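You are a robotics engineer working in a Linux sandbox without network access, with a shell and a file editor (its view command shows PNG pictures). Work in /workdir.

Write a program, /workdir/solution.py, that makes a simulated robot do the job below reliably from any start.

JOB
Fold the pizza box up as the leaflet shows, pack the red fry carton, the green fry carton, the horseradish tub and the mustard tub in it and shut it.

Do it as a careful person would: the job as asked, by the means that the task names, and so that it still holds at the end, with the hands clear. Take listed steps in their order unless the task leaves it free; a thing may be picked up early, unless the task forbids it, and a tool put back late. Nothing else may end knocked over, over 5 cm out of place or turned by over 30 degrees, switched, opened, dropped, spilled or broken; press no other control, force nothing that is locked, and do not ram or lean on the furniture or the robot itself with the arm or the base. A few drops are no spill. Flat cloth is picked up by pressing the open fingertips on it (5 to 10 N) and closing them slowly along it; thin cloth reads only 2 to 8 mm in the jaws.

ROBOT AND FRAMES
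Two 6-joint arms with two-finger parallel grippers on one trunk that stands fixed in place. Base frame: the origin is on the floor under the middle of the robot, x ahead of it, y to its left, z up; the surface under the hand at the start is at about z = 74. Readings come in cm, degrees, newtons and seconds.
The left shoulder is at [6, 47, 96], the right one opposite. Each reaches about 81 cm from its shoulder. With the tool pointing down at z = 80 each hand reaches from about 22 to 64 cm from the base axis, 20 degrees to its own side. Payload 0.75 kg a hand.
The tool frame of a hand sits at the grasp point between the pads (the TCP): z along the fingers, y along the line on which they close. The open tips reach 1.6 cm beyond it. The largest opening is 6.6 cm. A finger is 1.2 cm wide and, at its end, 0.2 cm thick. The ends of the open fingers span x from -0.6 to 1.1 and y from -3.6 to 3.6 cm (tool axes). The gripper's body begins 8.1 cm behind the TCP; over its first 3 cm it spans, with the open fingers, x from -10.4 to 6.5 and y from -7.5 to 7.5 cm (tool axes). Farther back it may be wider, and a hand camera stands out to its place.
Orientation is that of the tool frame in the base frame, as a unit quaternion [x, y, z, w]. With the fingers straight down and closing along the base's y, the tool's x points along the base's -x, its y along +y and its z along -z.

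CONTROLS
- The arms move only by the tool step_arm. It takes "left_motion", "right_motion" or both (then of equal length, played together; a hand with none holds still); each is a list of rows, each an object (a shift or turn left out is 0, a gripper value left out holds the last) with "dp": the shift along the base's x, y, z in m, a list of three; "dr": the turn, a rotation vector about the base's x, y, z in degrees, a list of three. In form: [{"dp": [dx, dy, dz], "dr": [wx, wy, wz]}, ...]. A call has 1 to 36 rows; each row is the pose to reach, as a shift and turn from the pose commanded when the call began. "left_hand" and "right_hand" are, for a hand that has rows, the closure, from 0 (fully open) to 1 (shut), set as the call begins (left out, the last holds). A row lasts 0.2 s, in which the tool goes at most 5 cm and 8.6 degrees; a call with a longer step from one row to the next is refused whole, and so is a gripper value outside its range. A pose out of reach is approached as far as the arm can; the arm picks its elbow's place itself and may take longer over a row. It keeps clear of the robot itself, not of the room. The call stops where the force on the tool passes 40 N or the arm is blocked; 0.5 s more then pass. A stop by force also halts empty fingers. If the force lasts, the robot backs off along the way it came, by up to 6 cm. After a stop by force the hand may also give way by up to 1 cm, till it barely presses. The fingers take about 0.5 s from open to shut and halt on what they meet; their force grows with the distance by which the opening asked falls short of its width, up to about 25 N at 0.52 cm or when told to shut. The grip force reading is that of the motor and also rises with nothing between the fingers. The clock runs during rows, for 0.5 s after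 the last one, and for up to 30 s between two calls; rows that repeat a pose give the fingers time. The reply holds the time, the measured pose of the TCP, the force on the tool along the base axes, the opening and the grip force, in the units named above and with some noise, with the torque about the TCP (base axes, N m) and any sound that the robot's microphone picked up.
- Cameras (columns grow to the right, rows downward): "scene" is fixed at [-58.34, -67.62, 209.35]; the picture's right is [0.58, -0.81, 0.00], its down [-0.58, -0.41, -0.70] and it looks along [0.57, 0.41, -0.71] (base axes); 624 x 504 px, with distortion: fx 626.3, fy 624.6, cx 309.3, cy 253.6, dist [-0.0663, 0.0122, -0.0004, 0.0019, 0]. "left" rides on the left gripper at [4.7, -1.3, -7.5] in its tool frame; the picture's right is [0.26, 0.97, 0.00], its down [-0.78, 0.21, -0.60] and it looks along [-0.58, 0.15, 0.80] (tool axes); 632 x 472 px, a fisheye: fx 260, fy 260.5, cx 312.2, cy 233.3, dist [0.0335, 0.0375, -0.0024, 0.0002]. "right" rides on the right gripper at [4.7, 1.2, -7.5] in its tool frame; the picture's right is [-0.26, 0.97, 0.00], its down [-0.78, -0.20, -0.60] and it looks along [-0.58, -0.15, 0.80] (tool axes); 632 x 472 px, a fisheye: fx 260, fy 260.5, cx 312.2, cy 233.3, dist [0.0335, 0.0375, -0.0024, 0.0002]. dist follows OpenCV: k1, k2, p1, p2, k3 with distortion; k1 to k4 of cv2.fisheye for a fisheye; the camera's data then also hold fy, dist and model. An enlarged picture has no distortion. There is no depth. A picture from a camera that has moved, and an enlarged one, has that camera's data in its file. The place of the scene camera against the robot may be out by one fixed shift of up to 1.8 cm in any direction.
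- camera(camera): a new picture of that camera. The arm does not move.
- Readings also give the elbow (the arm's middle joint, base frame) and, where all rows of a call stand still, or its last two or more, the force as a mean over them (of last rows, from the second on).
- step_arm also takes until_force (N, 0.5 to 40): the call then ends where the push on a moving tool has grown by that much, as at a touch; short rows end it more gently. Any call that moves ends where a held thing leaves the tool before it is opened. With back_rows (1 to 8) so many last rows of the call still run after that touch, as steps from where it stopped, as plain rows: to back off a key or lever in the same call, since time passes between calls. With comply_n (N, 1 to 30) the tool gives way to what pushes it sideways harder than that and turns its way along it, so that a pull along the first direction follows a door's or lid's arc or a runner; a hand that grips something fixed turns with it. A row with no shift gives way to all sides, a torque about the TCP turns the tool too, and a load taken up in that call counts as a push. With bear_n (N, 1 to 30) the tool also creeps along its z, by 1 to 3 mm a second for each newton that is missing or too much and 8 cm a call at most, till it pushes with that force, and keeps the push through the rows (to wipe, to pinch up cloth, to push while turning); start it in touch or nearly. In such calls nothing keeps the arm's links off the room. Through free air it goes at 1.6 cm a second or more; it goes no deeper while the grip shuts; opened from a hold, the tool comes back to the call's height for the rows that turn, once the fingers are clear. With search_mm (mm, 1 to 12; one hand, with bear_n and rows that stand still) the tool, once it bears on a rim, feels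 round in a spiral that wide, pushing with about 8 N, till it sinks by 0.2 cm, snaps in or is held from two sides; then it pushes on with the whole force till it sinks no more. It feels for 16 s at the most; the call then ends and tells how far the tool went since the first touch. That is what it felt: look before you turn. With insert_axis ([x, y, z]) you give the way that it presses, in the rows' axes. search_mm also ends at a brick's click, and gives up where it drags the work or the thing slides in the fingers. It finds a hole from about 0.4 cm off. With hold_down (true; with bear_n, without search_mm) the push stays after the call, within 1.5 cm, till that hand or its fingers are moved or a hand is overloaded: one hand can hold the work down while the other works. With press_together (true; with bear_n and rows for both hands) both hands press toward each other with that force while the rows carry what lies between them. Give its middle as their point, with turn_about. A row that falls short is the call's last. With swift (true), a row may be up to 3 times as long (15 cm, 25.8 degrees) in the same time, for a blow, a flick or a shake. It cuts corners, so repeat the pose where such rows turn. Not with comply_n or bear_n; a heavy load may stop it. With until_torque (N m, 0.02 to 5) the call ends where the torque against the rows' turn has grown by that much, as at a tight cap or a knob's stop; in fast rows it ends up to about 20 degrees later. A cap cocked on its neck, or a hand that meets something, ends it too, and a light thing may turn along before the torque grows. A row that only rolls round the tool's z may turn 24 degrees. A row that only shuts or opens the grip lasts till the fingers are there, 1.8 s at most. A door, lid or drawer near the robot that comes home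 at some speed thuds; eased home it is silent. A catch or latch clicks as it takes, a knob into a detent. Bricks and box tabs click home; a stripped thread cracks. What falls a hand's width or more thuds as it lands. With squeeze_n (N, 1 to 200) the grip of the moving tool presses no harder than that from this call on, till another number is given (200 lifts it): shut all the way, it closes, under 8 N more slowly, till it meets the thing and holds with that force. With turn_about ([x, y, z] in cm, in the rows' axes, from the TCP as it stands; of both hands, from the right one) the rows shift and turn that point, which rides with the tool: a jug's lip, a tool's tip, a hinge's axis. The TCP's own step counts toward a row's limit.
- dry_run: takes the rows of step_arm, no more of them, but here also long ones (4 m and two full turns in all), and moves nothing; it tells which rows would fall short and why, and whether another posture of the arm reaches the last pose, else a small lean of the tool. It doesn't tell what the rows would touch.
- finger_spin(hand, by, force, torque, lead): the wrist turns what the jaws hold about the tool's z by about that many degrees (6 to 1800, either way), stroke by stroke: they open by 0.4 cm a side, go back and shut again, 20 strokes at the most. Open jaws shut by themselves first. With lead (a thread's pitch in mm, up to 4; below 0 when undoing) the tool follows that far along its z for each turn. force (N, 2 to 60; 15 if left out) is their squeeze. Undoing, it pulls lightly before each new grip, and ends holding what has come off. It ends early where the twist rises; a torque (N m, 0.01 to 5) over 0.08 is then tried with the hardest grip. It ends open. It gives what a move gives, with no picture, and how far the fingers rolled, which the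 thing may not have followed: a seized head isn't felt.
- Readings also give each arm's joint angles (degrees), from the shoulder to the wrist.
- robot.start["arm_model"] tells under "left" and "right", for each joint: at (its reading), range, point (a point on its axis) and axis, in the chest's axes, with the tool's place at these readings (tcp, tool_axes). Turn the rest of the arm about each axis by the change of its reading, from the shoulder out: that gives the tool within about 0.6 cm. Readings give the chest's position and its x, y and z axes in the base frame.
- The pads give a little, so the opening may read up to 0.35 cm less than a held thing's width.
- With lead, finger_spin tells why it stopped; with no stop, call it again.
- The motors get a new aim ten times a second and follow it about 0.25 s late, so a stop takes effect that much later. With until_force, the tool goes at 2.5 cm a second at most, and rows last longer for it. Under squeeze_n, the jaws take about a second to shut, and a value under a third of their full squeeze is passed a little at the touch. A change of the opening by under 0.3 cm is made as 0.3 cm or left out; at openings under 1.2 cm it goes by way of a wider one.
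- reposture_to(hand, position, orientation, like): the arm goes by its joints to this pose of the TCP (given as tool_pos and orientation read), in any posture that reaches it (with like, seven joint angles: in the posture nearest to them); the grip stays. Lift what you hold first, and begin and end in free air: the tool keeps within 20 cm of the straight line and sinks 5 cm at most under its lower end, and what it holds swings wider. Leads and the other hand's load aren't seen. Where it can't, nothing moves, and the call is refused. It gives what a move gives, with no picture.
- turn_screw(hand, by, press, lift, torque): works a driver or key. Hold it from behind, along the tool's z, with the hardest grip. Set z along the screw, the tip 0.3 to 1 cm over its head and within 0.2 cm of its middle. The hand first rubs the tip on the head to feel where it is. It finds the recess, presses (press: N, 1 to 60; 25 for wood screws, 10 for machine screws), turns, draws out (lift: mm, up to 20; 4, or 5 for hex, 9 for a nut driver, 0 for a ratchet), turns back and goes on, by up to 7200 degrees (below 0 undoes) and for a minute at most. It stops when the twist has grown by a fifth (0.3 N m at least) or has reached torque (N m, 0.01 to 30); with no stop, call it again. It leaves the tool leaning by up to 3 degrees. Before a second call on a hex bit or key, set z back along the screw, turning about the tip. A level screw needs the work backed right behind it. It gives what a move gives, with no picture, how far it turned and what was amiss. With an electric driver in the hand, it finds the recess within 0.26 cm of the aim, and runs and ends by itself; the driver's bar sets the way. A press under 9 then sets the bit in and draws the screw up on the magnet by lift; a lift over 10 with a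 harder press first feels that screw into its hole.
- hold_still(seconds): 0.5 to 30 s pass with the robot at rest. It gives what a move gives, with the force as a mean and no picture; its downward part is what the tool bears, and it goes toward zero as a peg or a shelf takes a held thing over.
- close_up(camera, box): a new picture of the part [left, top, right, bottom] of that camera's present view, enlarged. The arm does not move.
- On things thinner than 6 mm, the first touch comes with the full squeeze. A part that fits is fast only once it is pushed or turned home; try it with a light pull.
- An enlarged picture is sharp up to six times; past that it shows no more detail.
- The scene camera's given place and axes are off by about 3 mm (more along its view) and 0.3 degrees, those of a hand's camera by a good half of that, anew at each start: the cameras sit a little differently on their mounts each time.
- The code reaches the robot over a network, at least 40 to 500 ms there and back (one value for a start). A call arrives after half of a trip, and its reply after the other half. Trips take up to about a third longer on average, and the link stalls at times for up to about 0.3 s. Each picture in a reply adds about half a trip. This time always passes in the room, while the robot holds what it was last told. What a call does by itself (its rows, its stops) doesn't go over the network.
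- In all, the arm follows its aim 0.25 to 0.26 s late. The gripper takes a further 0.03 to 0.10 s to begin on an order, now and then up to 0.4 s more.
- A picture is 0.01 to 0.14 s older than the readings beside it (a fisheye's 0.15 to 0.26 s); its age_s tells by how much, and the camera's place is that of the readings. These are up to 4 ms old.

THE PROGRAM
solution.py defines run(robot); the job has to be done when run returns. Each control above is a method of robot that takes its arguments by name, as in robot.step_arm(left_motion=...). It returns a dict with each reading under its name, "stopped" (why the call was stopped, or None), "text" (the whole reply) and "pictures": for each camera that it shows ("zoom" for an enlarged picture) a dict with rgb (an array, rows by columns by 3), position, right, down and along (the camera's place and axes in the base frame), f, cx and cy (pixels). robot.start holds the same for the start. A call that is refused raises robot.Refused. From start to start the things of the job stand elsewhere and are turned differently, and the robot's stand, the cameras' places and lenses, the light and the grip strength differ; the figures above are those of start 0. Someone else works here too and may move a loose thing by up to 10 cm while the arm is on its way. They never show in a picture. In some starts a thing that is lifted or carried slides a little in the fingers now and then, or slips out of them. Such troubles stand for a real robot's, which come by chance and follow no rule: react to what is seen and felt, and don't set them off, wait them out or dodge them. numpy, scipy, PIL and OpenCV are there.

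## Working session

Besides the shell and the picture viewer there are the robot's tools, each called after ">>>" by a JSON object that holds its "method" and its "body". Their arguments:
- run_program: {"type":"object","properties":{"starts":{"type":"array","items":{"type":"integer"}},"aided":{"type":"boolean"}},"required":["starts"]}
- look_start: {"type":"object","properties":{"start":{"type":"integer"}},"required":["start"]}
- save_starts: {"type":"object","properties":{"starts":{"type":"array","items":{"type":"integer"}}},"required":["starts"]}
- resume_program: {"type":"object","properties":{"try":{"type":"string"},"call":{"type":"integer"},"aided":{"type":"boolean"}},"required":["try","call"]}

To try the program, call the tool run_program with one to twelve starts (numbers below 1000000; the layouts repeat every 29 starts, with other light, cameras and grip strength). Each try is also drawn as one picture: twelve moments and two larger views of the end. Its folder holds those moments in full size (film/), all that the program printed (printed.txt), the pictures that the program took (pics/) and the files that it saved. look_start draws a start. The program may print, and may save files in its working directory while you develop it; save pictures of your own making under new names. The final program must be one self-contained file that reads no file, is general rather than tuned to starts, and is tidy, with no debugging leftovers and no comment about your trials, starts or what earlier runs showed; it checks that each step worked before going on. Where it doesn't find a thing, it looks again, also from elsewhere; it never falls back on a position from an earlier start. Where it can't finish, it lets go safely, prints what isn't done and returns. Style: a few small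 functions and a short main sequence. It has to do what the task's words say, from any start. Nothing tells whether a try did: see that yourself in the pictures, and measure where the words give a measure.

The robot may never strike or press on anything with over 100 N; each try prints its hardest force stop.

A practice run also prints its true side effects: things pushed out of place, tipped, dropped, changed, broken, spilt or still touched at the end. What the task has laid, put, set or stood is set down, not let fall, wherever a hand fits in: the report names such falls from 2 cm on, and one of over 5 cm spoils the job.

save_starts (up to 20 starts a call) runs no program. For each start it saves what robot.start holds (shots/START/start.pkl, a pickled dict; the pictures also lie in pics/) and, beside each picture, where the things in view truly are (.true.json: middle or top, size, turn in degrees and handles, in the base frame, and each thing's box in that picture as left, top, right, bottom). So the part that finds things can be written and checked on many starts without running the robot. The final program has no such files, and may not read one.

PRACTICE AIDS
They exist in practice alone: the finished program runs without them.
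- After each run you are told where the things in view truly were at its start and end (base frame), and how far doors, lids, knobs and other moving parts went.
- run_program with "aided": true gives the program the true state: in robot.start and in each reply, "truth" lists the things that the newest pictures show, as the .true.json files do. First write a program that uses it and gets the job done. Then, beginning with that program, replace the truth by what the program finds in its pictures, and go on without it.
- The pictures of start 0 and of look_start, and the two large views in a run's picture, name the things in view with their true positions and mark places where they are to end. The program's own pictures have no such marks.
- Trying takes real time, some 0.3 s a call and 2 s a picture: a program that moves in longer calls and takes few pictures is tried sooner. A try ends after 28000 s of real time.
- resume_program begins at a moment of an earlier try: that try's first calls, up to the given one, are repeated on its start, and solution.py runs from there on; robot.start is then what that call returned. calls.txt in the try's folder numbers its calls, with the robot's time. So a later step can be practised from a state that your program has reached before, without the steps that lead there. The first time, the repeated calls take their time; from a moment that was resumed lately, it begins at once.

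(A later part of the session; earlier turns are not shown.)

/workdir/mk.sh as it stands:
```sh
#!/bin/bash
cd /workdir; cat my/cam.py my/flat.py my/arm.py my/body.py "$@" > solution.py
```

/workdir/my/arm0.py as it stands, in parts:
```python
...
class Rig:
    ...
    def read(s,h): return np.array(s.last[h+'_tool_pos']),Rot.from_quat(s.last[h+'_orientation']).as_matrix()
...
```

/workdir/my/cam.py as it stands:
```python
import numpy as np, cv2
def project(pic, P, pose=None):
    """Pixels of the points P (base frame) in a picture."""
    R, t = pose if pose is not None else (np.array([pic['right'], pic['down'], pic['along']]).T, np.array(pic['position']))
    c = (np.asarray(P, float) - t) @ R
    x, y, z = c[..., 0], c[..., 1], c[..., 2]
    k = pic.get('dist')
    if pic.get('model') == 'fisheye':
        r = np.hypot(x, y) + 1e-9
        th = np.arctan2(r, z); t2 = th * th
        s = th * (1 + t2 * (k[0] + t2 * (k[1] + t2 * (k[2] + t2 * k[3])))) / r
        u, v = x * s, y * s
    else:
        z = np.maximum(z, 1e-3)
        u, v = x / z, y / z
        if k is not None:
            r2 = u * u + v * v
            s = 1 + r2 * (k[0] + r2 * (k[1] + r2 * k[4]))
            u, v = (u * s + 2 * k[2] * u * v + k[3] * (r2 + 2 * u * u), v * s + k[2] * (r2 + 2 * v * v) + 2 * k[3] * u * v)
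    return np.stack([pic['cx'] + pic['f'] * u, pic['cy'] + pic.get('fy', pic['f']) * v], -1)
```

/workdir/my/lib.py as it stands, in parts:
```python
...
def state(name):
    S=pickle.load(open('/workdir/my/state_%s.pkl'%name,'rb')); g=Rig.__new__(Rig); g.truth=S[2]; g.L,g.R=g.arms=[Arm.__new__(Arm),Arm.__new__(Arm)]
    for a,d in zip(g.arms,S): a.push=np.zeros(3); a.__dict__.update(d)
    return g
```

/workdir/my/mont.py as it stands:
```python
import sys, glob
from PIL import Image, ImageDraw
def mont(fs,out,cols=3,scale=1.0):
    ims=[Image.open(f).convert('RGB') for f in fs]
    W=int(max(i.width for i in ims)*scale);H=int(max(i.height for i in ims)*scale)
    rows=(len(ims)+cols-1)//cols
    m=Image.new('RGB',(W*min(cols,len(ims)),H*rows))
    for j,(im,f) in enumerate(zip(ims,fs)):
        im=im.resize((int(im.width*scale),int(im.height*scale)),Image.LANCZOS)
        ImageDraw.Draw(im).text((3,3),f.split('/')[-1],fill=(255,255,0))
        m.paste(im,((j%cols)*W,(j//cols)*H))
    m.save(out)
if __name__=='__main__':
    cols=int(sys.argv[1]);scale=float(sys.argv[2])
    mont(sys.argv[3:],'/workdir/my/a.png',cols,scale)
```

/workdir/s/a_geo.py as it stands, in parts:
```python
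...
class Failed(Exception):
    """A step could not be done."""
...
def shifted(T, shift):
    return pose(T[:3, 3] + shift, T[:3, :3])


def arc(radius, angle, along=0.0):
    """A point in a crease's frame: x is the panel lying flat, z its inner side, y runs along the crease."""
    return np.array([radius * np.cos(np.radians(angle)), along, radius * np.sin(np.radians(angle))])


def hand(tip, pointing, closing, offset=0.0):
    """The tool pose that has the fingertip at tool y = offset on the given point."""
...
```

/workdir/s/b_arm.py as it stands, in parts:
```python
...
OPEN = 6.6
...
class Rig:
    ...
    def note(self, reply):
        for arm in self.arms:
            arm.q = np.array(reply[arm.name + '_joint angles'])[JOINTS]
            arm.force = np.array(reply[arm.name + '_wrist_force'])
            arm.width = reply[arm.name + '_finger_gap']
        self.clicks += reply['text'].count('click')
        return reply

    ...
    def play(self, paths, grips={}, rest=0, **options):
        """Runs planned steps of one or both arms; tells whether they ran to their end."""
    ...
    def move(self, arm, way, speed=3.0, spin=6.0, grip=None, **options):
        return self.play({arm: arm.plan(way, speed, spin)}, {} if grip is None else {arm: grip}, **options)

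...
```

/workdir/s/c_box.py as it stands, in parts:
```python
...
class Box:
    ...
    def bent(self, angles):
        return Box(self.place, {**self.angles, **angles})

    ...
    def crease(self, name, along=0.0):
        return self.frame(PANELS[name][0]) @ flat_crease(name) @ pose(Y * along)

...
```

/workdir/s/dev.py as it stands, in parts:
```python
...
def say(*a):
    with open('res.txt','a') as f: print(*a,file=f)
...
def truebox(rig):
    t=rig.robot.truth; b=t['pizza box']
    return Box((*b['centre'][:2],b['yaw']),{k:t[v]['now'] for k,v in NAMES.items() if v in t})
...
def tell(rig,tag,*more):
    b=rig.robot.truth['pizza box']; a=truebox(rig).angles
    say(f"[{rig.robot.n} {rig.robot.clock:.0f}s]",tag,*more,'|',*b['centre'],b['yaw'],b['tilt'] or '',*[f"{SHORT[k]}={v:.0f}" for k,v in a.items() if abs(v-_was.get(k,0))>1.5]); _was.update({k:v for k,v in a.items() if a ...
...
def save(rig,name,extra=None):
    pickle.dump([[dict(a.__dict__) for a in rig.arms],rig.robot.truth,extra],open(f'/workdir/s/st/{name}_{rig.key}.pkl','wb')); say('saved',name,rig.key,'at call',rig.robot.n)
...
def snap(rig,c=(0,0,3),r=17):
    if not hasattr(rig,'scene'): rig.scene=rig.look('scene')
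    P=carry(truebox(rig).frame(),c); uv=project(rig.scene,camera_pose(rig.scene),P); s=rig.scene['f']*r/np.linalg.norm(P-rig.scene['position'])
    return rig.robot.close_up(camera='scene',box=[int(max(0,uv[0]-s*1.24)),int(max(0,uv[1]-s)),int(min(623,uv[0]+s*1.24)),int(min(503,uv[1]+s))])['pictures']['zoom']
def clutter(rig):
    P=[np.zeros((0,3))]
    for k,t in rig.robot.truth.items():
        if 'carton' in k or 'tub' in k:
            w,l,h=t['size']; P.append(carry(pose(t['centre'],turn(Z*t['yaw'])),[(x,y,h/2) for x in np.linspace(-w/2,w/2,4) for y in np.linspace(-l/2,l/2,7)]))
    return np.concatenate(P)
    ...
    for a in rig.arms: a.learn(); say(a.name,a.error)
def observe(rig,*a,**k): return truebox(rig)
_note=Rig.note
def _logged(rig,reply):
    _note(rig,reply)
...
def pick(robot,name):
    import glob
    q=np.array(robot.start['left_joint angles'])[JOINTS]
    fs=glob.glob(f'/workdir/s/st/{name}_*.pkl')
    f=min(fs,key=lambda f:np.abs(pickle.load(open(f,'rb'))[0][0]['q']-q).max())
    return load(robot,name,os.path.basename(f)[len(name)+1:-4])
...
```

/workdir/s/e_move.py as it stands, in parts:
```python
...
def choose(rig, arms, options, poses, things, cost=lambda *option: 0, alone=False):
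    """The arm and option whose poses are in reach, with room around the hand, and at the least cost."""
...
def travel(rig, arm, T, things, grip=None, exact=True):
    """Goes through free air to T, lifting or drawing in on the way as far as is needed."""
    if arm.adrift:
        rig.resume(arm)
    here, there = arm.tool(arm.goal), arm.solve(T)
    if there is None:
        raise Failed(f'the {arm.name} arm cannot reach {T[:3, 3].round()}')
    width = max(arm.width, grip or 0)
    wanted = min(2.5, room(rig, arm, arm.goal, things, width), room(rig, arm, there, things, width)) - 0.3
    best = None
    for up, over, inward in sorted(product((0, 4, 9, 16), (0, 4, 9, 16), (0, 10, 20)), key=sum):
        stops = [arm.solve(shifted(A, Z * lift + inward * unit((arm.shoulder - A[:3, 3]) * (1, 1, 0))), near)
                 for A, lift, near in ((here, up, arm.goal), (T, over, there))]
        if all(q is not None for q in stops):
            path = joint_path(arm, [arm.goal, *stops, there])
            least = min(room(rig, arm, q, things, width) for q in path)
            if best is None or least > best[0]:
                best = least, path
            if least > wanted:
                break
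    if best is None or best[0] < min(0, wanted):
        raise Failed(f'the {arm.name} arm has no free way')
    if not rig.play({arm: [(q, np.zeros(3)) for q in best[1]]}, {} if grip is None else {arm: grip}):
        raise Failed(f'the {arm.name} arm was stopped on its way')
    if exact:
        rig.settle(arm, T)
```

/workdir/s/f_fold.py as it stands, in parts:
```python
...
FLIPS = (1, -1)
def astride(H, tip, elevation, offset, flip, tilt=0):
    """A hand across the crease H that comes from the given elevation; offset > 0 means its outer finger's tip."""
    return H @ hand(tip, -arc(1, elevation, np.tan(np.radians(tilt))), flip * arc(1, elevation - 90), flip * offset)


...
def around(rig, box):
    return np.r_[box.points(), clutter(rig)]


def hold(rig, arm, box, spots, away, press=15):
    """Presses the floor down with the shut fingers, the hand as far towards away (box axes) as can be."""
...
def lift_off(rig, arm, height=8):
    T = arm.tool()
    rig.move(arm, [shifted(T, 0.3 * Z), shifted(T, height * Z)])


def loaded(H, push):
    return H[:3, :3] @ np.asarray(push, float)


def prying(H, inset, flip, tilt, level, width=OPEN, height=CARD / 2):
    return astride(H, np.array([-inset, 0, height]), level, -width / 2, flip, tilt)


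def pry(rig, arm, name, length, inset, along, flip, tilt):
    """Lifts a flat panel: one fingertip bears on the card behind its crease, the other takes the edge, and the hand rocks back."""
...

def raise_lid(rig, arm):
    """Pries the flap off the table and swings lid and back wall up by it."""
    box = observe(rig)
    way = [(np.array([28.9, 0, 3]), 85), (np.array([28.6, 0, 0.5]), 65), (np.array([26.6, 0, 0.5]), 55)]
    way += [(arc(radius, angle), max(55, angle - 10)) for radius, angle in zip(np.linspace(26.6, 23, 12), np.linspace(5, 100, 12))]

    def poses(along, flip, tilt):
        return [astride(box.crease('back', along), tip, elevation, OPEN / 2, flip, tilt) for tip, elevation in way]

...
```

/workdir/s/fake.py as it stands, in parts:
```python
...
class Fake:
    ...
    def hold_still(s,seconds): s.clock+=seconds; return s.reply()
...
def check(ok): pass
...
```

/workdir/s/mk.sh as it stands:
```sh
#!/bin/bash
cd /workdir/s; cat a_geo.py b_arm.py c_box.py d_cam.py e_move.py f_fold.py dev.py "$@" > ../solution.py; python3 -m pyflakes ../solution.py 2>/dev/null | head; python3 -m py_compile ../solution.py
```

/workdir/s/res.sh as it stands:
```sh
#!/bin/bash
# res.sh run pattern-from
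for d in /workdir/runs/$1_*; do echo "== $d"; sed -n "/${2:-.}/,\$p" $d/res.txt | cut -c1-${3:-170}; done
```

```bash
cd /workdir/s && python3 - <<'E'
s=open('f_fold.py').read()
i=s.index("def raise_lid")
s=s[:i]+'''def behind_lid(box, back, lid, radius, elevation, along, flip, tilt):
    """The shut fingers on the lid's outer face, at a distance from its crease."""
    H = box.crease('back', along)
    tip = arc(5.31, back) + arc(radius, back + lid) + arc(0.35, back + lid - 90)
    return astride(H, tip, elevation, 0, flip, tilt)


def raise_lid(rig, arm):
    """Pries the flap off the table, gets under the lid and pushes the back wall up."""
    box = observe(rig)

    def prying_poses(along, flip, tilt):
        return [prying(box.crease('flap', along), 1.3, flip, tilt, level) for level in (130, 88.5)]

    _, option = choose(rig, [arm], list(product((0, -3, 3), FLIPS, range(-20, 21, 10))), prying_poses, around(rig, box), lambda along, flip, tilt: abs(along) / 2 + abs(tilt) / 10)
    say('lid pry', option)
    pry(rig, arm, 'flap', 4.51, 1.3, *option)
    rig.steady()
    box = observe(rig)
    way = [(0, 8, 23.8, 60), (0, 1.8, 23.5, 55), (0, 2, 21, 48), (5, 12, 20.5, 45), (10, 24, 19, 38), (15, 38, 15, 30), (20, 44, 9, 28), (25, 44, 3.5, 28),
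           (45, 40, 3, 28), (65, 36, 2.5, 28), (80, 34, 2, 28), (92, 32, 2, 28)]

    def poses(*option):
        return [behind_lid(box, *stop, *option) for stop in way]

    _, option = choose(rig, [arm], list(product((0,), FLIPS, range(-40, 41, 10))), lambda *o: poses(*o)[::2], clutter(rig), lambda along, flip, tilt: abs(tilt) / 10)
    say('lid sweep', option)
    first, *path = poses(*option)
    travel(rig, arm, first, around(rig, box), grip=0)
    push = loaded(box.crease('back'), -4 * X)
    for part in (path[:2], path[2:4], path[4:6], path[6:7], [(T, push) for T in path[7:9]], [(T, push) for T in path[9:]]):
        rig.move(arm, part, speed=1.5, rest=1)
        tell(rig, 'sweep', arm.force.round())
    rig.note(rig.robot.hold_still(seconds=15))
    tell(rig, 'held')
    rig.move(arm, path[:6:-1] + [shifted(path[7], loaded(box.crease('back'), (6, 0, 2)))], speed=2)
    tell(rig, 'lid up')


def fold_wing(rig, arm, s):
    name = 'wing', s
    box = observe(rig)
    leant = box.bent({'back': 50, 'lid': 12})

    def at(state, angle, flip, tilt, out=0.0):
        pointing = -s * Y * np.cos(np.radians(tilt)) - arc(np.sin(np.radians(tilt)), angle)
        return state.crease(name, 4.3 * s) @ hand(arc(3 - tilt / 25, angle) - out * pointing, pointing, flip * arc(1, angle + 90))

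    _, option = choose(rig, [arm], list(product(FLIPS, (0, 10, 20, 30))), lambda *o: [at(box, 10, *o, 5)] + [at(leant, a, *o) for a in (10, 50, 100, 152)],
                       clutter(rig), lambda flip, tilt: abs(tilt - 20) / 10)
    say('wing', option)
    travel(rig, arm, at(box, 10, *option, 5), around(rig, box), grip=4)
    rig.move(arm, [at(box, 10, *option)], speed=1.5)
    tell(rig, 'about')
    rig.move(arm, [at(box, 10, *option)], grip=0, squeeze_n=200, rest=2)
    tell(rig, 'pinched', arm.width)
    rig.move(arm, [at(leant, 10, *option)], speed=1.5)
    for angles in np.linspace(10, 152, 25)[1:].reshape(4, -1):
        rig.move(arm, [at(leant, a, *option) for a in angles], spin=6.5, rest=1)
        tell(rig, 'roll', angles[-1], arm.width, arm.force.round())
    rig.note(rig.robot.hold_still(seconds=15))
    tell(rig, 'held')
    rig.move(arm, [at(leant, a, *option) for a in np.linspace(152, 92, 11)[1:]], spin=6.5)
    rig.move(arm, [at(leant, 92, *option, out) for out in (0, 0, 0, 5)], grip=2.5)
    tell(rig, 'wing in')
'''
open('f_fold.py','w').write(s)
s=open('dev.py').read()
s=s.replace("def observe(rig,*a,**k): return truebox(rig)","def observe(rig,*a,**k):\n    if getattr(rig,'fresh',0): snap(rig,(0,12,9),20)\n    return truebox(rig)")
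open('dev.py','w').write(s)
E
cat > x2.py <<'E'
def main(robot):
    rig=pick(robot,'b'); L,R=rig.arms
    def held(x=None):
        if x is not None or L.adrift or not L.push.any():
            if x is None: lift_off(rig,L,2)
            hold(rig,L,observe(rig),[(0,-2),(0,-3)],-Y); tell(rig,'held')
    rig.steady=held; rig.fresh=1
    raise_lid(rig,R); save(rig,'l')
    for s in (1,-1): held(); fold_wing(rig,R,s)
    observe(rig); tell(rig,'end'); save(rig,'w')
E
./mk.sh x2.py
```

```text
(no output)
```

>>> {"method": "resume_program", "body": {"try": "054_start10", "call": 161, "aided": true}}

```text
start 10: the program ran to its end; ended at 452 s after 33 calls; force stops 1, the hardest at 40 N; side effects: fry box is still touched; fry box flap is still touched; fry box inner is still touched; picture: runs/055_start10/film.png
truly, at the start (base frame, cm): pizza box middle [39.8, 7.1, 74.1], turned 174.0 degrees; red fry carton middle [46.9, -33.6, 75.2], turned -67.0 degrees; pizza box inside top [39.8, 7.0, 74.3], turned 174.0 degrees; green fry carton middle [64.3, -25.5, 75.2], turned -145.0 degrees; horseradish tub middle [37.9, 39.4, 75.3], turned 161.0 degrees; mustard tub middle [61.9, 28.0, 75.3], turned 138.0 degrees; pizza box lid middle [37.2, -16.9, 74.1], turned to 0.0 degrees (shut 90.0, open 0.0); pizza box right lid wing middle [26.4, -16.0, 74.1], turned to 0.0 degrees (shut 90.0, open 0.0); pizza box back wall middle [38.4, -5.1, 74.1], turned to -0.0 degrees (shut 90.0, open 0.0); pizza box right back ear middle [26.7, -3.8, 74.1], turned to 0.0 degrees (shut 90.0, open 0.0); pizza box right front ear middle [29.4, 20.6, 74.1], turned to -0.0 degrees (shut 90.0, open 0.0); pizza box lid flap middle [35.9, -28.1, 74.1], turned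 to 0.0 degrees (shut 90.0, open 0.0); pizza box right side middle [28.0, 8.4, 74.1], turned to -0.0 degrees (shut 90.0, open 0.0); pizza box left lid wing middle [47.8, -18.4, 74.1], turned to 0.0 degrees (shut 90.0, open 0.0); pizza box front wall middle [41.1, 19.4, 74.1], turned to -0.0 degrees (shut 90.0, open 0.0); pizza box wall top middle [41.5, 22.3, 74.1], turned to -0.0 degrees (shut 90.0, open 0.0)
truly, at the end (base frame, cm): pizza box middle [37.6, 20.3, 74.5], turned -179.0 degrees; red fry carton middle [46.9, -33.6, 75.2], turned -67.0 degrees; pizza box inside top [37.6, 20.1, 74.6], turned -179.0 degrees; green fry carton middle [64.3, -25.5, 75.2], turned -145.0 degrees; horseradish tub middle [38.3, 41.9, 75.3], turned 170.0 degrees; mustard tub middle [61.9, 28.0, 75.3], turned 138.0 degrees; pizza box lid flap middle [37.9, -13.9, 82.5], turned to 10.5 degrees (shut 90.0, open 0.0); pizza box inner wall middle [37.5, 29.3, 76.9], turned to 97.3 degrees (shut 90.0, open 0.0); pizza box front wall middle [37.5, 30.0, 76.8], turned to 89.5 degrees (shut 90.0, open 0.0); pizza box wall top middle [37.5, 29.8, 79.5], turned to 81.9 degrees (shut 90.0, open 0.0); pizza box right front ear middle [31.3, 29.6, 76.8], turned to 89.6 degrees (shut 90.0, open 0.0); pizza box left front ear middle [43.8, 29.8, 76.9], turned to 89.6 degrees (shut 90.0, open 0.0); pizza box right side middle [28.5, 20.3, 77.2], turned to 90.3 degrees (shut 90.0, open 0.0); pizza box left side middle [46.8, 20.4, 77.2], turned to 88.9 degrees (shut 90.0, open 0.0); pizza box lid middle [37.8, -3.3, 78.4], turned to 13.0 degrees (shut 90.0, open 0.0); pizza box right back ear middle [31.5, 10.7, 77.5], turned to 85.0 degrees (shut 90.0, open 0.0)
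truly, parts that move: pizza box lid turns from 90 (shut) to 0 (open) degrees: 0 at the start, -0.2 to 17.9 on the way, 13 at the end; pizza box right lid wing turns from 90 (shut) to 0 (open) degrees: 0 at the start, 0 to 0.3 on the way, 0.3 at the end; pizza box back wall turns from 90 (shut) to 0 (open) degrees: -0 at the start, -0.6 to 4 on the way, -0.2 at the end; pizza box right back ear turns from 90 (shut) to 0 (open) degrees: 0 at the start, -54.3 to 172 on the way, 85 at the end; pizza box right front ear turns from 90 (shut) to 0 (open) degrees: -0 at the start, -54.4 to 149.5 on the way, 89.6 at the end; pizza box lid flap turns from 90 (shut) to 0 (open) degrees: 0 at the start, 0 to 53.6 on the way, 10.5 at the end; pizza box right side turns from 90 (shut) to 0 (open) degrees: -0 at the start, -0 to 153.5 on the way, 90.3 at the end; pizza box left lid wing turns from 90 (shut) to 0 (open) degrees: 0 at the start, 0 to 0.1 on the way, 0.1 at the end
```

```bash
cd /workdir; s/res.sh 055 . 150; tail -3 runs/055_start10/calls.txt | cut -c1-100
```

```text
== /workdir/runs/055_start10
lid pry (0, -1, 0)
[8 397s] taken 5.88 | 36.8 6.5 74.1 -180.0  front=90 top=81 inner=98 S+=91 FE+=90 BE+=100 S-=89 FE-=90 BE-=91
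[9 400s] rocked 5.71 [ -8. -16.  30.] | 36.8 6.5 74.1 -180.0  flap=26
[10 402s] rocked 5.26 [ -6. -15.  26.] | 36.9 6.5 74.1 -180.0  flap=54
[12 406s] let go | 36.9 6.6 74.1 -180.0  flap=24
lid sweep (0, -1, 0)
[18 414s] sweep [-8. -6. 20.] | 36.9 5.9 74.2 -178.0  flap=21
[19 416s] sweep [ -4. -12.   0.] | 37.1 6.7 74.1 -177.0  flap=14
STOP stopped in row 5 (left hand): the force on the tool passed its limit at 40 N (the readings are from after the 
[20 418s] sweep [ 6.  2. -4.] | 38.3 9.2 74.2 -177.0  flap=5
[21 421s] sweep [-5. -9.  6.] | 37.8 24.1 74.2 -178.0  lid=13 flap=18 BE+=58 BE-=36
[22 423s] sweep [ -9. -28.   8.] | 40.4 26.4 74.2 -180.0  lid=18 flap=14 BE+=49 BE-=39
[23 424s] sweep [ -8. -30.   9.] | 42.1 29.1 74.2 179.0  lid=16 flap=19 BE+=36 BE-=64
[24 440s] held | 42.3 29.4 74.2 178.0  flap=21 BE+=44
[25 442s] lid up | 37.5 20.2 74.2 -179.0  back=4 flap=9 BE+=111 BE-=89
saved l 40_7 at call 25
hold ((0, -3), 240, 15, 1)
[32 452s] held | 37.6 20.3 74.5 -179.0 2 back=-0 lid=13 BE+=85 BE-=82
ERROR Failed('no posture reaches the work') [('main', 843), ('fold_wing', 725), ('choose', 377)]
192 449.7 s step_arm
193 451.7 s step_arm
194 451.8 s close_up
```

```bash
cd /workdir; sed -n '13,21p' runs/055_start10/log.txt | cut -d'|' -f2 | cut -c1-120; ls runs/055_start10/film; python3 my/mont.py 3 0.6 $(ls runs/055_start10/film/*.png | sed -n '4,9p')
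```

```text
 r [ 36.21 -31.    78.6 ] e[-1.   1.8  0.1  0.4  0.4  2.6] F[-2. 20. -6.] w0.48 
 r [ 37.92 -31.49  76.29] e[ 0.8 -1.1  0.6 -0.9 -1.7  0. ] F[-8. -6. 20.] w0.73 
 r [ 38.5  -27.96  86.08] e[ 1.3 -2.5 -0.3 -2.4 -2.1 -2. ] F[ -4. -12.   0.] w0.2 
 r [ 39.89 -25.32  87.16] e[  2.7 -11.6   2.5  -7.9  -2.9  -4.3] F[ 6.  2. -4.] w0.2 
 r [ 38.94 -12.92  80.58] e[ 1.8 -2.1  0.3 -2.  -1.7 -2.2] F[-5. -9.  6.] w0.2 
 r [ 40.26 -10.07  82.25] e[ 3.1 -3.5  0.  -2.2 -1.3 -4.2] F[ -9. -28.   8.] w0.2 
 r [41.03 -7.39 81.84] e[ 3.9 -3.9 -0.2 -2.8 -1.3 -4.9] F[ -8. -30.   9.] w0.22 
 r [40.92 -7.12 81.77] e[ 3.8 -3.7 -0.3 -2.7 -1.2 -5. ] F[ -5. -26.   7.] w0.25 
 r [ 37.69 -15.98  83.51] e[ 0.5 -1.2 -0.1 -1.8 -1.1 -0.5] F[ 4.  5. -6.] w0.17 
00_0s.png
01_28s.png
02_49s.png
03_72s.png
04_97s.png
05_131s.png
06_165s.png
07_201s.png
08_255s.png
09_317s.png
10_382s.png
11_452s.png
```

View /workdir/my/a.png

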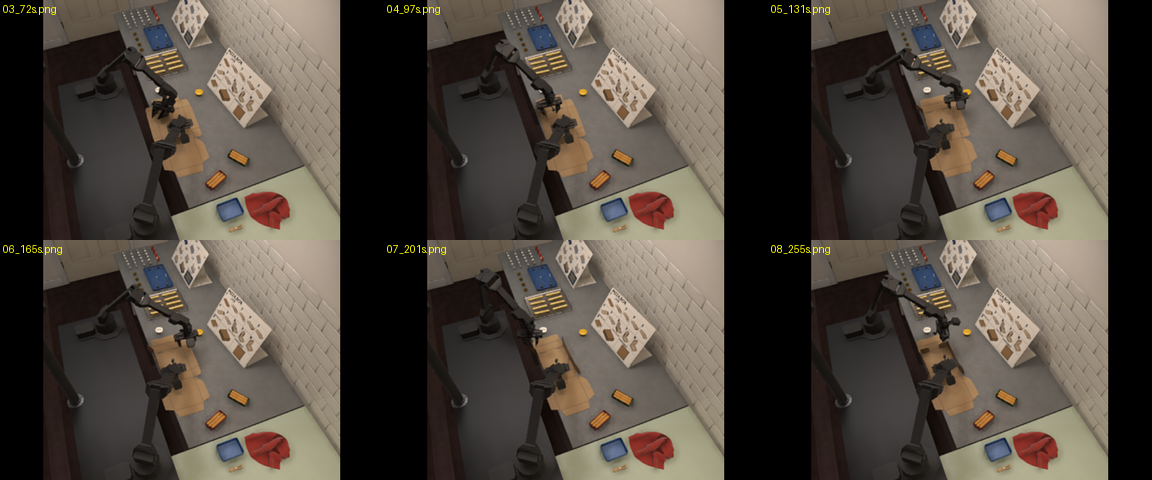

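```bash
cd /workdir/s && python3 - <<'E'
s=open('e_move.py').read()
s=s.replace("""    if not rig.play({arm: [(q, np.zeros(3)) for q in best[1]]}, {} if grip is None else {arm: grip}):
        raise Failed(f'the {arm.name} arm was stopped on its way')
""","""    if not rig.play({arm: [(q, np.zeros(3)) for q in best[1]]}, {arm: grip} if width == grip else {}):
        raise Failed(f'the {arm.name} arm was stopped on its way')
    if grip is not None and grip < width:
        rig.move(arm, [T], grip=grip)
""")
open('e_move.py','w').write(s)
s=open('f_fold.py').read()
s=s.replace("""    for part in (path[:2], path[2:4], path[4:6], path[6:7], [(T, push) for T in path[7:9]], [(T, push) for T in path[9:]]):
        rig.move(arm, part, speed=1.5, rest=1)
""","""    for part in (path[:2], path[2:4], path[4:6], path[6:7], [(T, push) for T in path[7:9]], [(T, push) for T in path[9:]]):
        check(rig.move(arm, part, speed=1.5, rest=1)); observe(rig)
""")
open('f_fold.py','w').write(s)
E
./mk.sh x2.py
```

```text
(no output)
```

>>> {"method": "resume_program", "body": {"try": "054_start10", "call": 161, "aided": true}}

```text
start 10: the program ran to its end; ended at 418 s after 22 calls; force stops 1, the hardest at 44 N; side effects: fry box is still touched; fry box lid is still touched; picture: runs/056_start10/film.png
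truly, at the start (base frame, cm): pizza box middle [39.8, 7.1, 74.1], turned 174.0 degrees; red fry carton middle [46.9, -33.6, 75.2], turned -67.0 degrees; pizza box inside top [39.8, 7.0, 74.3], turned 174.0 degrees; green fry carton middle [64.3, -25.5, 75.2], turned -145.0 degrees; horseradish tub middle [37.9, 39.4, 75.3], turned 161.0 degrees; mustard tub middle [61.9, 28.0, 75.3], turned 138.0 degrees; pizza box lid middle [37.2, -16.9, 74.1], turned to 0.0 degrees (shut 90.0, open 0.0); pizza box right lid wing middle [26.4, -16.0, 74.1], turned to 0.0 degrees (shut 90.0, open 0.0); pizza box back wall middle [38.4, -5.1, 74.1], turned to -0.0 degrees (shut 90.0, open 0.0); pizza box right back ear middle [26.7, -3.8, 74.1], turned to 0.0 degrees (shut 90.0, open 0.0); pizza box right front ear middle [29.4, 20.6, 74.1], turned to -0.0 degrees (shut 90.0, open 0.0); pizza box lid flap middle [35.9, -28.1, 74.1], turned to 0.0 degrees (shut 90.0, open 0.0); pizza box right side middle [28.0, 8.4, 74.1], turned to -0.0 degrees (shut 90.0, open 0.0); pizza box left lid wing middle [47.8, -18.4, 74.1], turned to 0.0 degrees (shut 90.0, open 0.0); pizza box front wall middle [41.1, 19.4, 74.1], turned to -0.0 degrees (shut 90.0, open 0.0); pizza box wall top middle [41.5, 22.3, 74.1], turned to -0.0 degrees (shut 90.0, open 0.0)
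truly, at the end (base frame, cm): pizza box middle [37.9, 8.6, 74.1], turned -175.0 degrees; red fry carton middle [46.9, -33.6, 75.2], turned -67.0 degrees; pizza box inside top [37.9, 8.4, 74.3], turned -175.0 degrees; green fry carton middle [64.3, -25.5, 75.2], turned -145.0 degrees; horseradish tub middle [37.9, 39.4, 75.3], turned 161.0 degrees; mustard tub middle [61.9, 28.0, 75.3], turned 138.0 degrees; pizza box lid flap middle [40.2, -17.3, 91.4], turned to 24.1 degrees (shut 90.0, open 0.0); pizza box inner wall middle [37.1, 17.5, 76.9], turned to 97.9 degrees (shut 90.0, open 0.0); pizza box front wall middle [37.0, 18.2, 76.8], turned to 89.5 degrees (shut 90.0, open 0.0); pizza box wall top middle [37.1, 17.9, 79.5], turned to 81.2 degrees (shut 90.0, open 0.0); pizza box left side middle [47.1, 9.4, 76.8], turned to 88.9 degrees (shut 90.0, open 0.0); pizza box right side middle [28.8, 7.8, 76.8], turned to 90.7 degrees (shut 90.0, open 0.0); pizza box lid middle [39.7, -11.6, 81.8], turned to 53.1 degrees (shut 90.0, open 0.0); pizza box right back ear middle [32.5, -0.8, 76.8], turned to 99.7 degrees (shut 90.0, open 0.0); pizza box left back ear middle [45.0, -0.1, 76.9], turned to 90.2 degrees (shut 90.0, open 0.0); pizza box right lid wing middle [29.0, -12.8, 82.1], turned to 0.2 degrees (shut 90.0, open 0.0)
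truly, parts that move: pizza box lid turns from 90 (shut) to 0 (open) degrees: 0 at the start, -0.1 to 53.3 on the way, 53.1 at the end; pizza box right lid wing turns from 90 (shut) to 0 (open) degrees: 0 at the start, 0 to 0.2 on the way, 0.2 at the end; pizza box back wall turns from 90 (shut) to 0 (open) degrees: -0 at the start, -0 to 0.1 on the way, 0 at the end; pizza box right back ear turns from 90 (shut) to 0 (open) degrees: 0 at the start, 0 to 100.2 on the way, 99.7 at the end; pizza box right front ear turns from 90 (shut) to 0 (open) degrees: -0 at the start, -0 to -0 on the way, -0 at the end; pizza box lid flap turns from 90 (shut) to 0 (open) degrees: 0 at the start, 0 to 52.7 on the way, 24.1 at the end; pizza box right side turns from 90 (shut) to 0 (open) degrees: -0 at the start, -0 to 90.7 on the way, 90.7 at the end; pizza box left lid wing turns from 90 (shut) to 0 (open) degrees: 0 at the start, 0 to 0 on the way, 0 at the end
```

```bash
cd /workdir; s/res.sh 056 "lid sweep" 150; python3 my/mont.py 4 0.5 $(ls runs/056_start10/pics/*zoom.png | tail -8)
```

```text
== /workdir/runs/056_start10
lid sweep (0, -1, 0)
[19 413s] sweep [ -9. -12.   9.] | 36.9 6.7 74.1 -179.0  flap=22
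[21 415s] sweep [ 0. -3. -6.] | 37.0 6.7 74.1 -179.0  lid=15 flap=31
STOP stopped in row 9 (right hand): the force on the tool passed its limit at 44 N (the readings are from after the
ERROR Failed('check') [('main', 844), ('raise_lid', 710), ('check', 826)]
```

View /workdir/my/a.png

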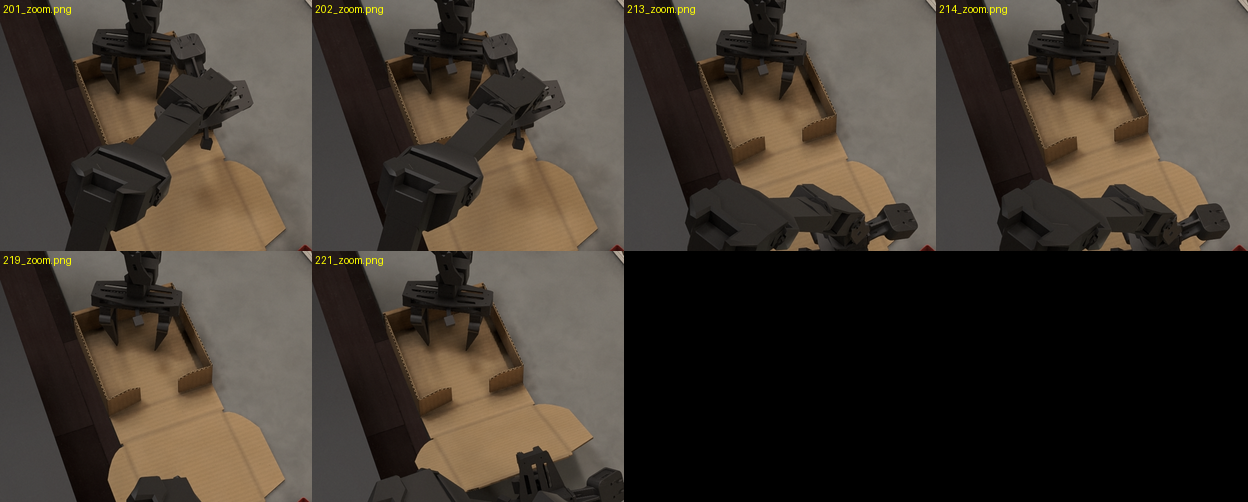

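```bash
cd /workdir/s && python3 - <<'E'
s=open('f_fold.py').read()
s=s[:s.index("def behind_lid")]+s[s.index("def raise_lid"):]
a=s.index("    way = [(0, 8, 23.8, 60)"); b=s.index("def fold_wing")
s=s[:a]+'''    way = [(np.array([28.9, 0, 3]), 85), (np.array([28.6, 0, 0.5]), 65), (np.array([26.4, 0, 0.5]), 55)]
    way += [(arc(5.31, back) + arc(20.6, back + lid), 55) for back, lid in np.linspace((3, 5), (14, 52), 7)]
    way += [(arc(5.31, 4) + arc(20.6, 42), 55), (arc(5.31, 4) + arc(25, 42), 55)]

    def poses(along, flip, tilt):
        return [astride(box.crease('back', along), tip, elevation, OPEN / 2, flip, tilt) for tip, elevation in way]

    _, option = choose(rig, [arm], list(product((0,), FLIPS, range(-40, 41, 10))), lambda *o: poses(*o)[::2], clutter(rig), lambda along, flip, tilt: abs(tilt) / 10)
    say('lid sweep', option)
    first, *path = poses(*option)
    travel(rig, arm, first, around(rig, box), grip=OPEN)
    rig.move(arm, path, speed=1.5)
    observe(rig)
    tell(rig, 'lid up')


'''+s[b:]
s=s.replace("def fold_wing(rig, arm, s):","def fold_wing(rig, arm, s, first):")
s=s.replace("""    rig.move(arm, [at(leant, 10, *option)], speed=1.5)
""","""    if first:
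        for state in np.linspace((box.angles['back'], box.angles['lid']), (93, 8), 9)[1:].reshape(4, -1, 2):
            rig.move(arm, [at(box.bent({'back': back, 'lid': lid}), 10, *option) for back, lid in state], speed=1.5, rest=1)
            observe(rig); tell(rig, 'raise', state[-1], arm.width, arm.force.round())
        rig.note(rig.robot.hold_still(seconds=15))
        rig.move(arm, [at(box.bent({'back': back, 'lid': 10}), 10, *option) for back in (80, 65)], speed=1.5)
    rig.move(arm, [at(leant, 10, *option)], speed=1.5)
""")
s=s.replace("""        tell(rig, 'roll', angles""","""        observe(rig); tell(rig, 'roll', angles""")
s=s.replace("leant = box.bent({'back': 50, 'lid': 12})","leant = box.bent({'back': 55, 'lid': 10} if first else {})")
open('f_fold.py','w').write(s)
s=open('x2.py').read().replace("fold_wing(rig,R,s)","fold_wing(rig,R,s,s>0)")
open('x2.py','w').write(s)
E
./mk.sh x2.py
```

```text
(no output)
```

>>> {"method": "resume_program", "body": {"try": "054_start10", "call": 161, "aided": true}}

```text
start 10: the program ran to its end; ended at 440 s after 36 calls; force stops 1, the hardest at 40 N; side effects: fry box is still touched; fry box roll is still touched; fry box inner is still touched; picture: runs/057_start10/film.png
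truly, at the start (base frame, cm): pizza box middle [39.8, 7.1, 74.1], turned 174.0 degrees; red fry carton middle [46.9, -33.6, 75.2], turned -67.0 degrees; pizza box inside top [39.8, 7.0, 74.3], turned 174.0 degrees; green fry carton middle [64.3, -25.5, 75.2], turned -145.0 degrees; horseradish tub middle [37.9, 39.4, 75.3], turned 161.0 degrees; mustard tub middle [61.9, 28.0, 75.3], turned 138.0 degrees; pizza box lid middle [37.2, -16.9, 74.1], turned to 0.0 degrees (shut 90.0, open 0.0); pizza box right lid wing middle [26.4, -16.0, 74.1], turned to 0.0 degrees (shut 90.0, open 0.0); pizza box back wall middle [38.4, -5.1, 74.1], turned to -0.0 degrees (shut 90.0, open 0.0); pizza box right back ear middle [26.7, -3.8, 74.1], turned to 0.0 degrees (shut 90.0, open 0.0); pizza box right front ear middle [29.4, 20.6, 74.1], turned to -0.0 degrees (shut 90.0, open 0.0); pizza box lid flap middle [35.9, -28.1, 74.1], turned to 0.0 degrees (shut 90.0, open 0.0); pizza box right side middle [28.0, 8.4, 74.1], turned to -0.0 degrees (shut 90.0, open 0.0); pizza box left lid wing middle [47.8, -18.4, 74.1], turned to 0.0 degrees (shut 90.0, open 0.0); pizza box front wall middle [41.1, 19.4, 74.1], turned to -0.0 degrees (shut 90.0, open 0.0); pizza box wall top middle [41.5, 22.3, 74.1], turned to -0.0 degrees (shut 90.0, open 0.0)
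truly, at the end (base frame, cm): pizza box middle [36.8, 6.7, 74.2], turned -180.0 degrees; red fry carton middle [46.9, -33.6, 75.2], turned -67.0 degrees; pizza box inside top [36.8, 6.6, 74.4], turned -180.0 degrees; green fry carton middle [64.3, -25.5, 75.2], turned -145.0 degrees; horseradish tub middle [37.9, 39.4, 75.3], turned 161.0 degrees; mustard tub middle [61.9, 28.0, 75.3], turned 138.0 degrees; pizza box inner wall middle [36.8, 15.7, 76.9], turned to 95.7 degrees (shut 90.0, open 0.0); pizza box front wall middle [36.8, 16.5, 76.8], turned to 89.5 degrees (shut 90.0, open 0.0); pizza box wall top middle [36.8, 16.2, 79.5], turned to 83.5 degrees (shut 90.0, open 0.0); pizza box right front ear middle [30.6, 16.1, 76.8], turned to 89.6 degrees (shut 90.0, open 0.0); pizza box left side middle [46.0, 6.8, 76.9], turned to 88.9 degrees (shut 90.0, open 0.0); pizza box right side middle [27.7, 6.7, 76.9], turned to 90.7 degrees (shut 90.0, open 0.0); pizza box right back ear middle [30.6, -2.0, 77.0], turned to 100.1 degrees (shut 90.0, open 0.0); pizza box left back ear middle [43.1, -2.5, 77.1], turned to 90.6 degrees (shut 90.0, open 0.0); pizza box back wall middle [36.9, -5.6, 74.3], turned to -2.8 degrees (shut 90.0, open 0.0); pizza box lid flap middle [36.9, -28.3, 77.2], turned to 27.4 degrees (shut 90.0, open 0.0)
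truly, parts that move: pizza box lid turns from 90 (shut) to 0 (open) degrees: 0 at the start, -0.1 to 0.1 on the way, 0.1 at the end; pizza box right lid wing turns from 90 (shut) to 0 (open) degrees: 0 at the start, 0 to 0.3 on the way, 0.3 at the end; pizza box back wall turns from 90 (shut) to 0 (open) degrees: -0 at the start, -2.9 to 0.1 on the way, -2.8 at the end; pizza box right back ear turns from 90 (shut) to 0 (open) degrees: 0 at the start, 0 to 100.2 on the way, 100.1 at the end; pizza box right front ear turns from 90 (shut) to 0 (open) degrees: -0 at the start, -0 to 89.6 on the way, 89.6 at the end; pizza box lid flap turns from 90 (shut) to 0 (open) degrees: 0 at the start, 0 to 59.5 on the way, 27.4 at the end; pizza box right side turns from 90 (shut) to 0 (open) degrees: -0 at the start, -0 to 90.7 on the way, 90.7 at the end; pizza box left lid wing turns from 90 (shut) to 0 (open) degrees: 0 at the start, 0 to 0 on the way, 0 at the end
```

```bash
cd /workdir; s/res.sh 057 "lid sweep" 150; python3 my/mont.py 4 0.5 $(ls runs/057_start10/pics/*zoom.png | tail -12)
```

```text
== /workdir/runs/057_start10
lid sweep (0, -1, 0)
[35 440s] lid up | 36.8 6.7 74.2 -180.0 1 top=83 inner=96 back=-3
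saved l 40_7 at call 35
ERROR Failed('no posture reaches the work') [('main', 840), ('fold_wing', 716), ('choose', 377)]
```

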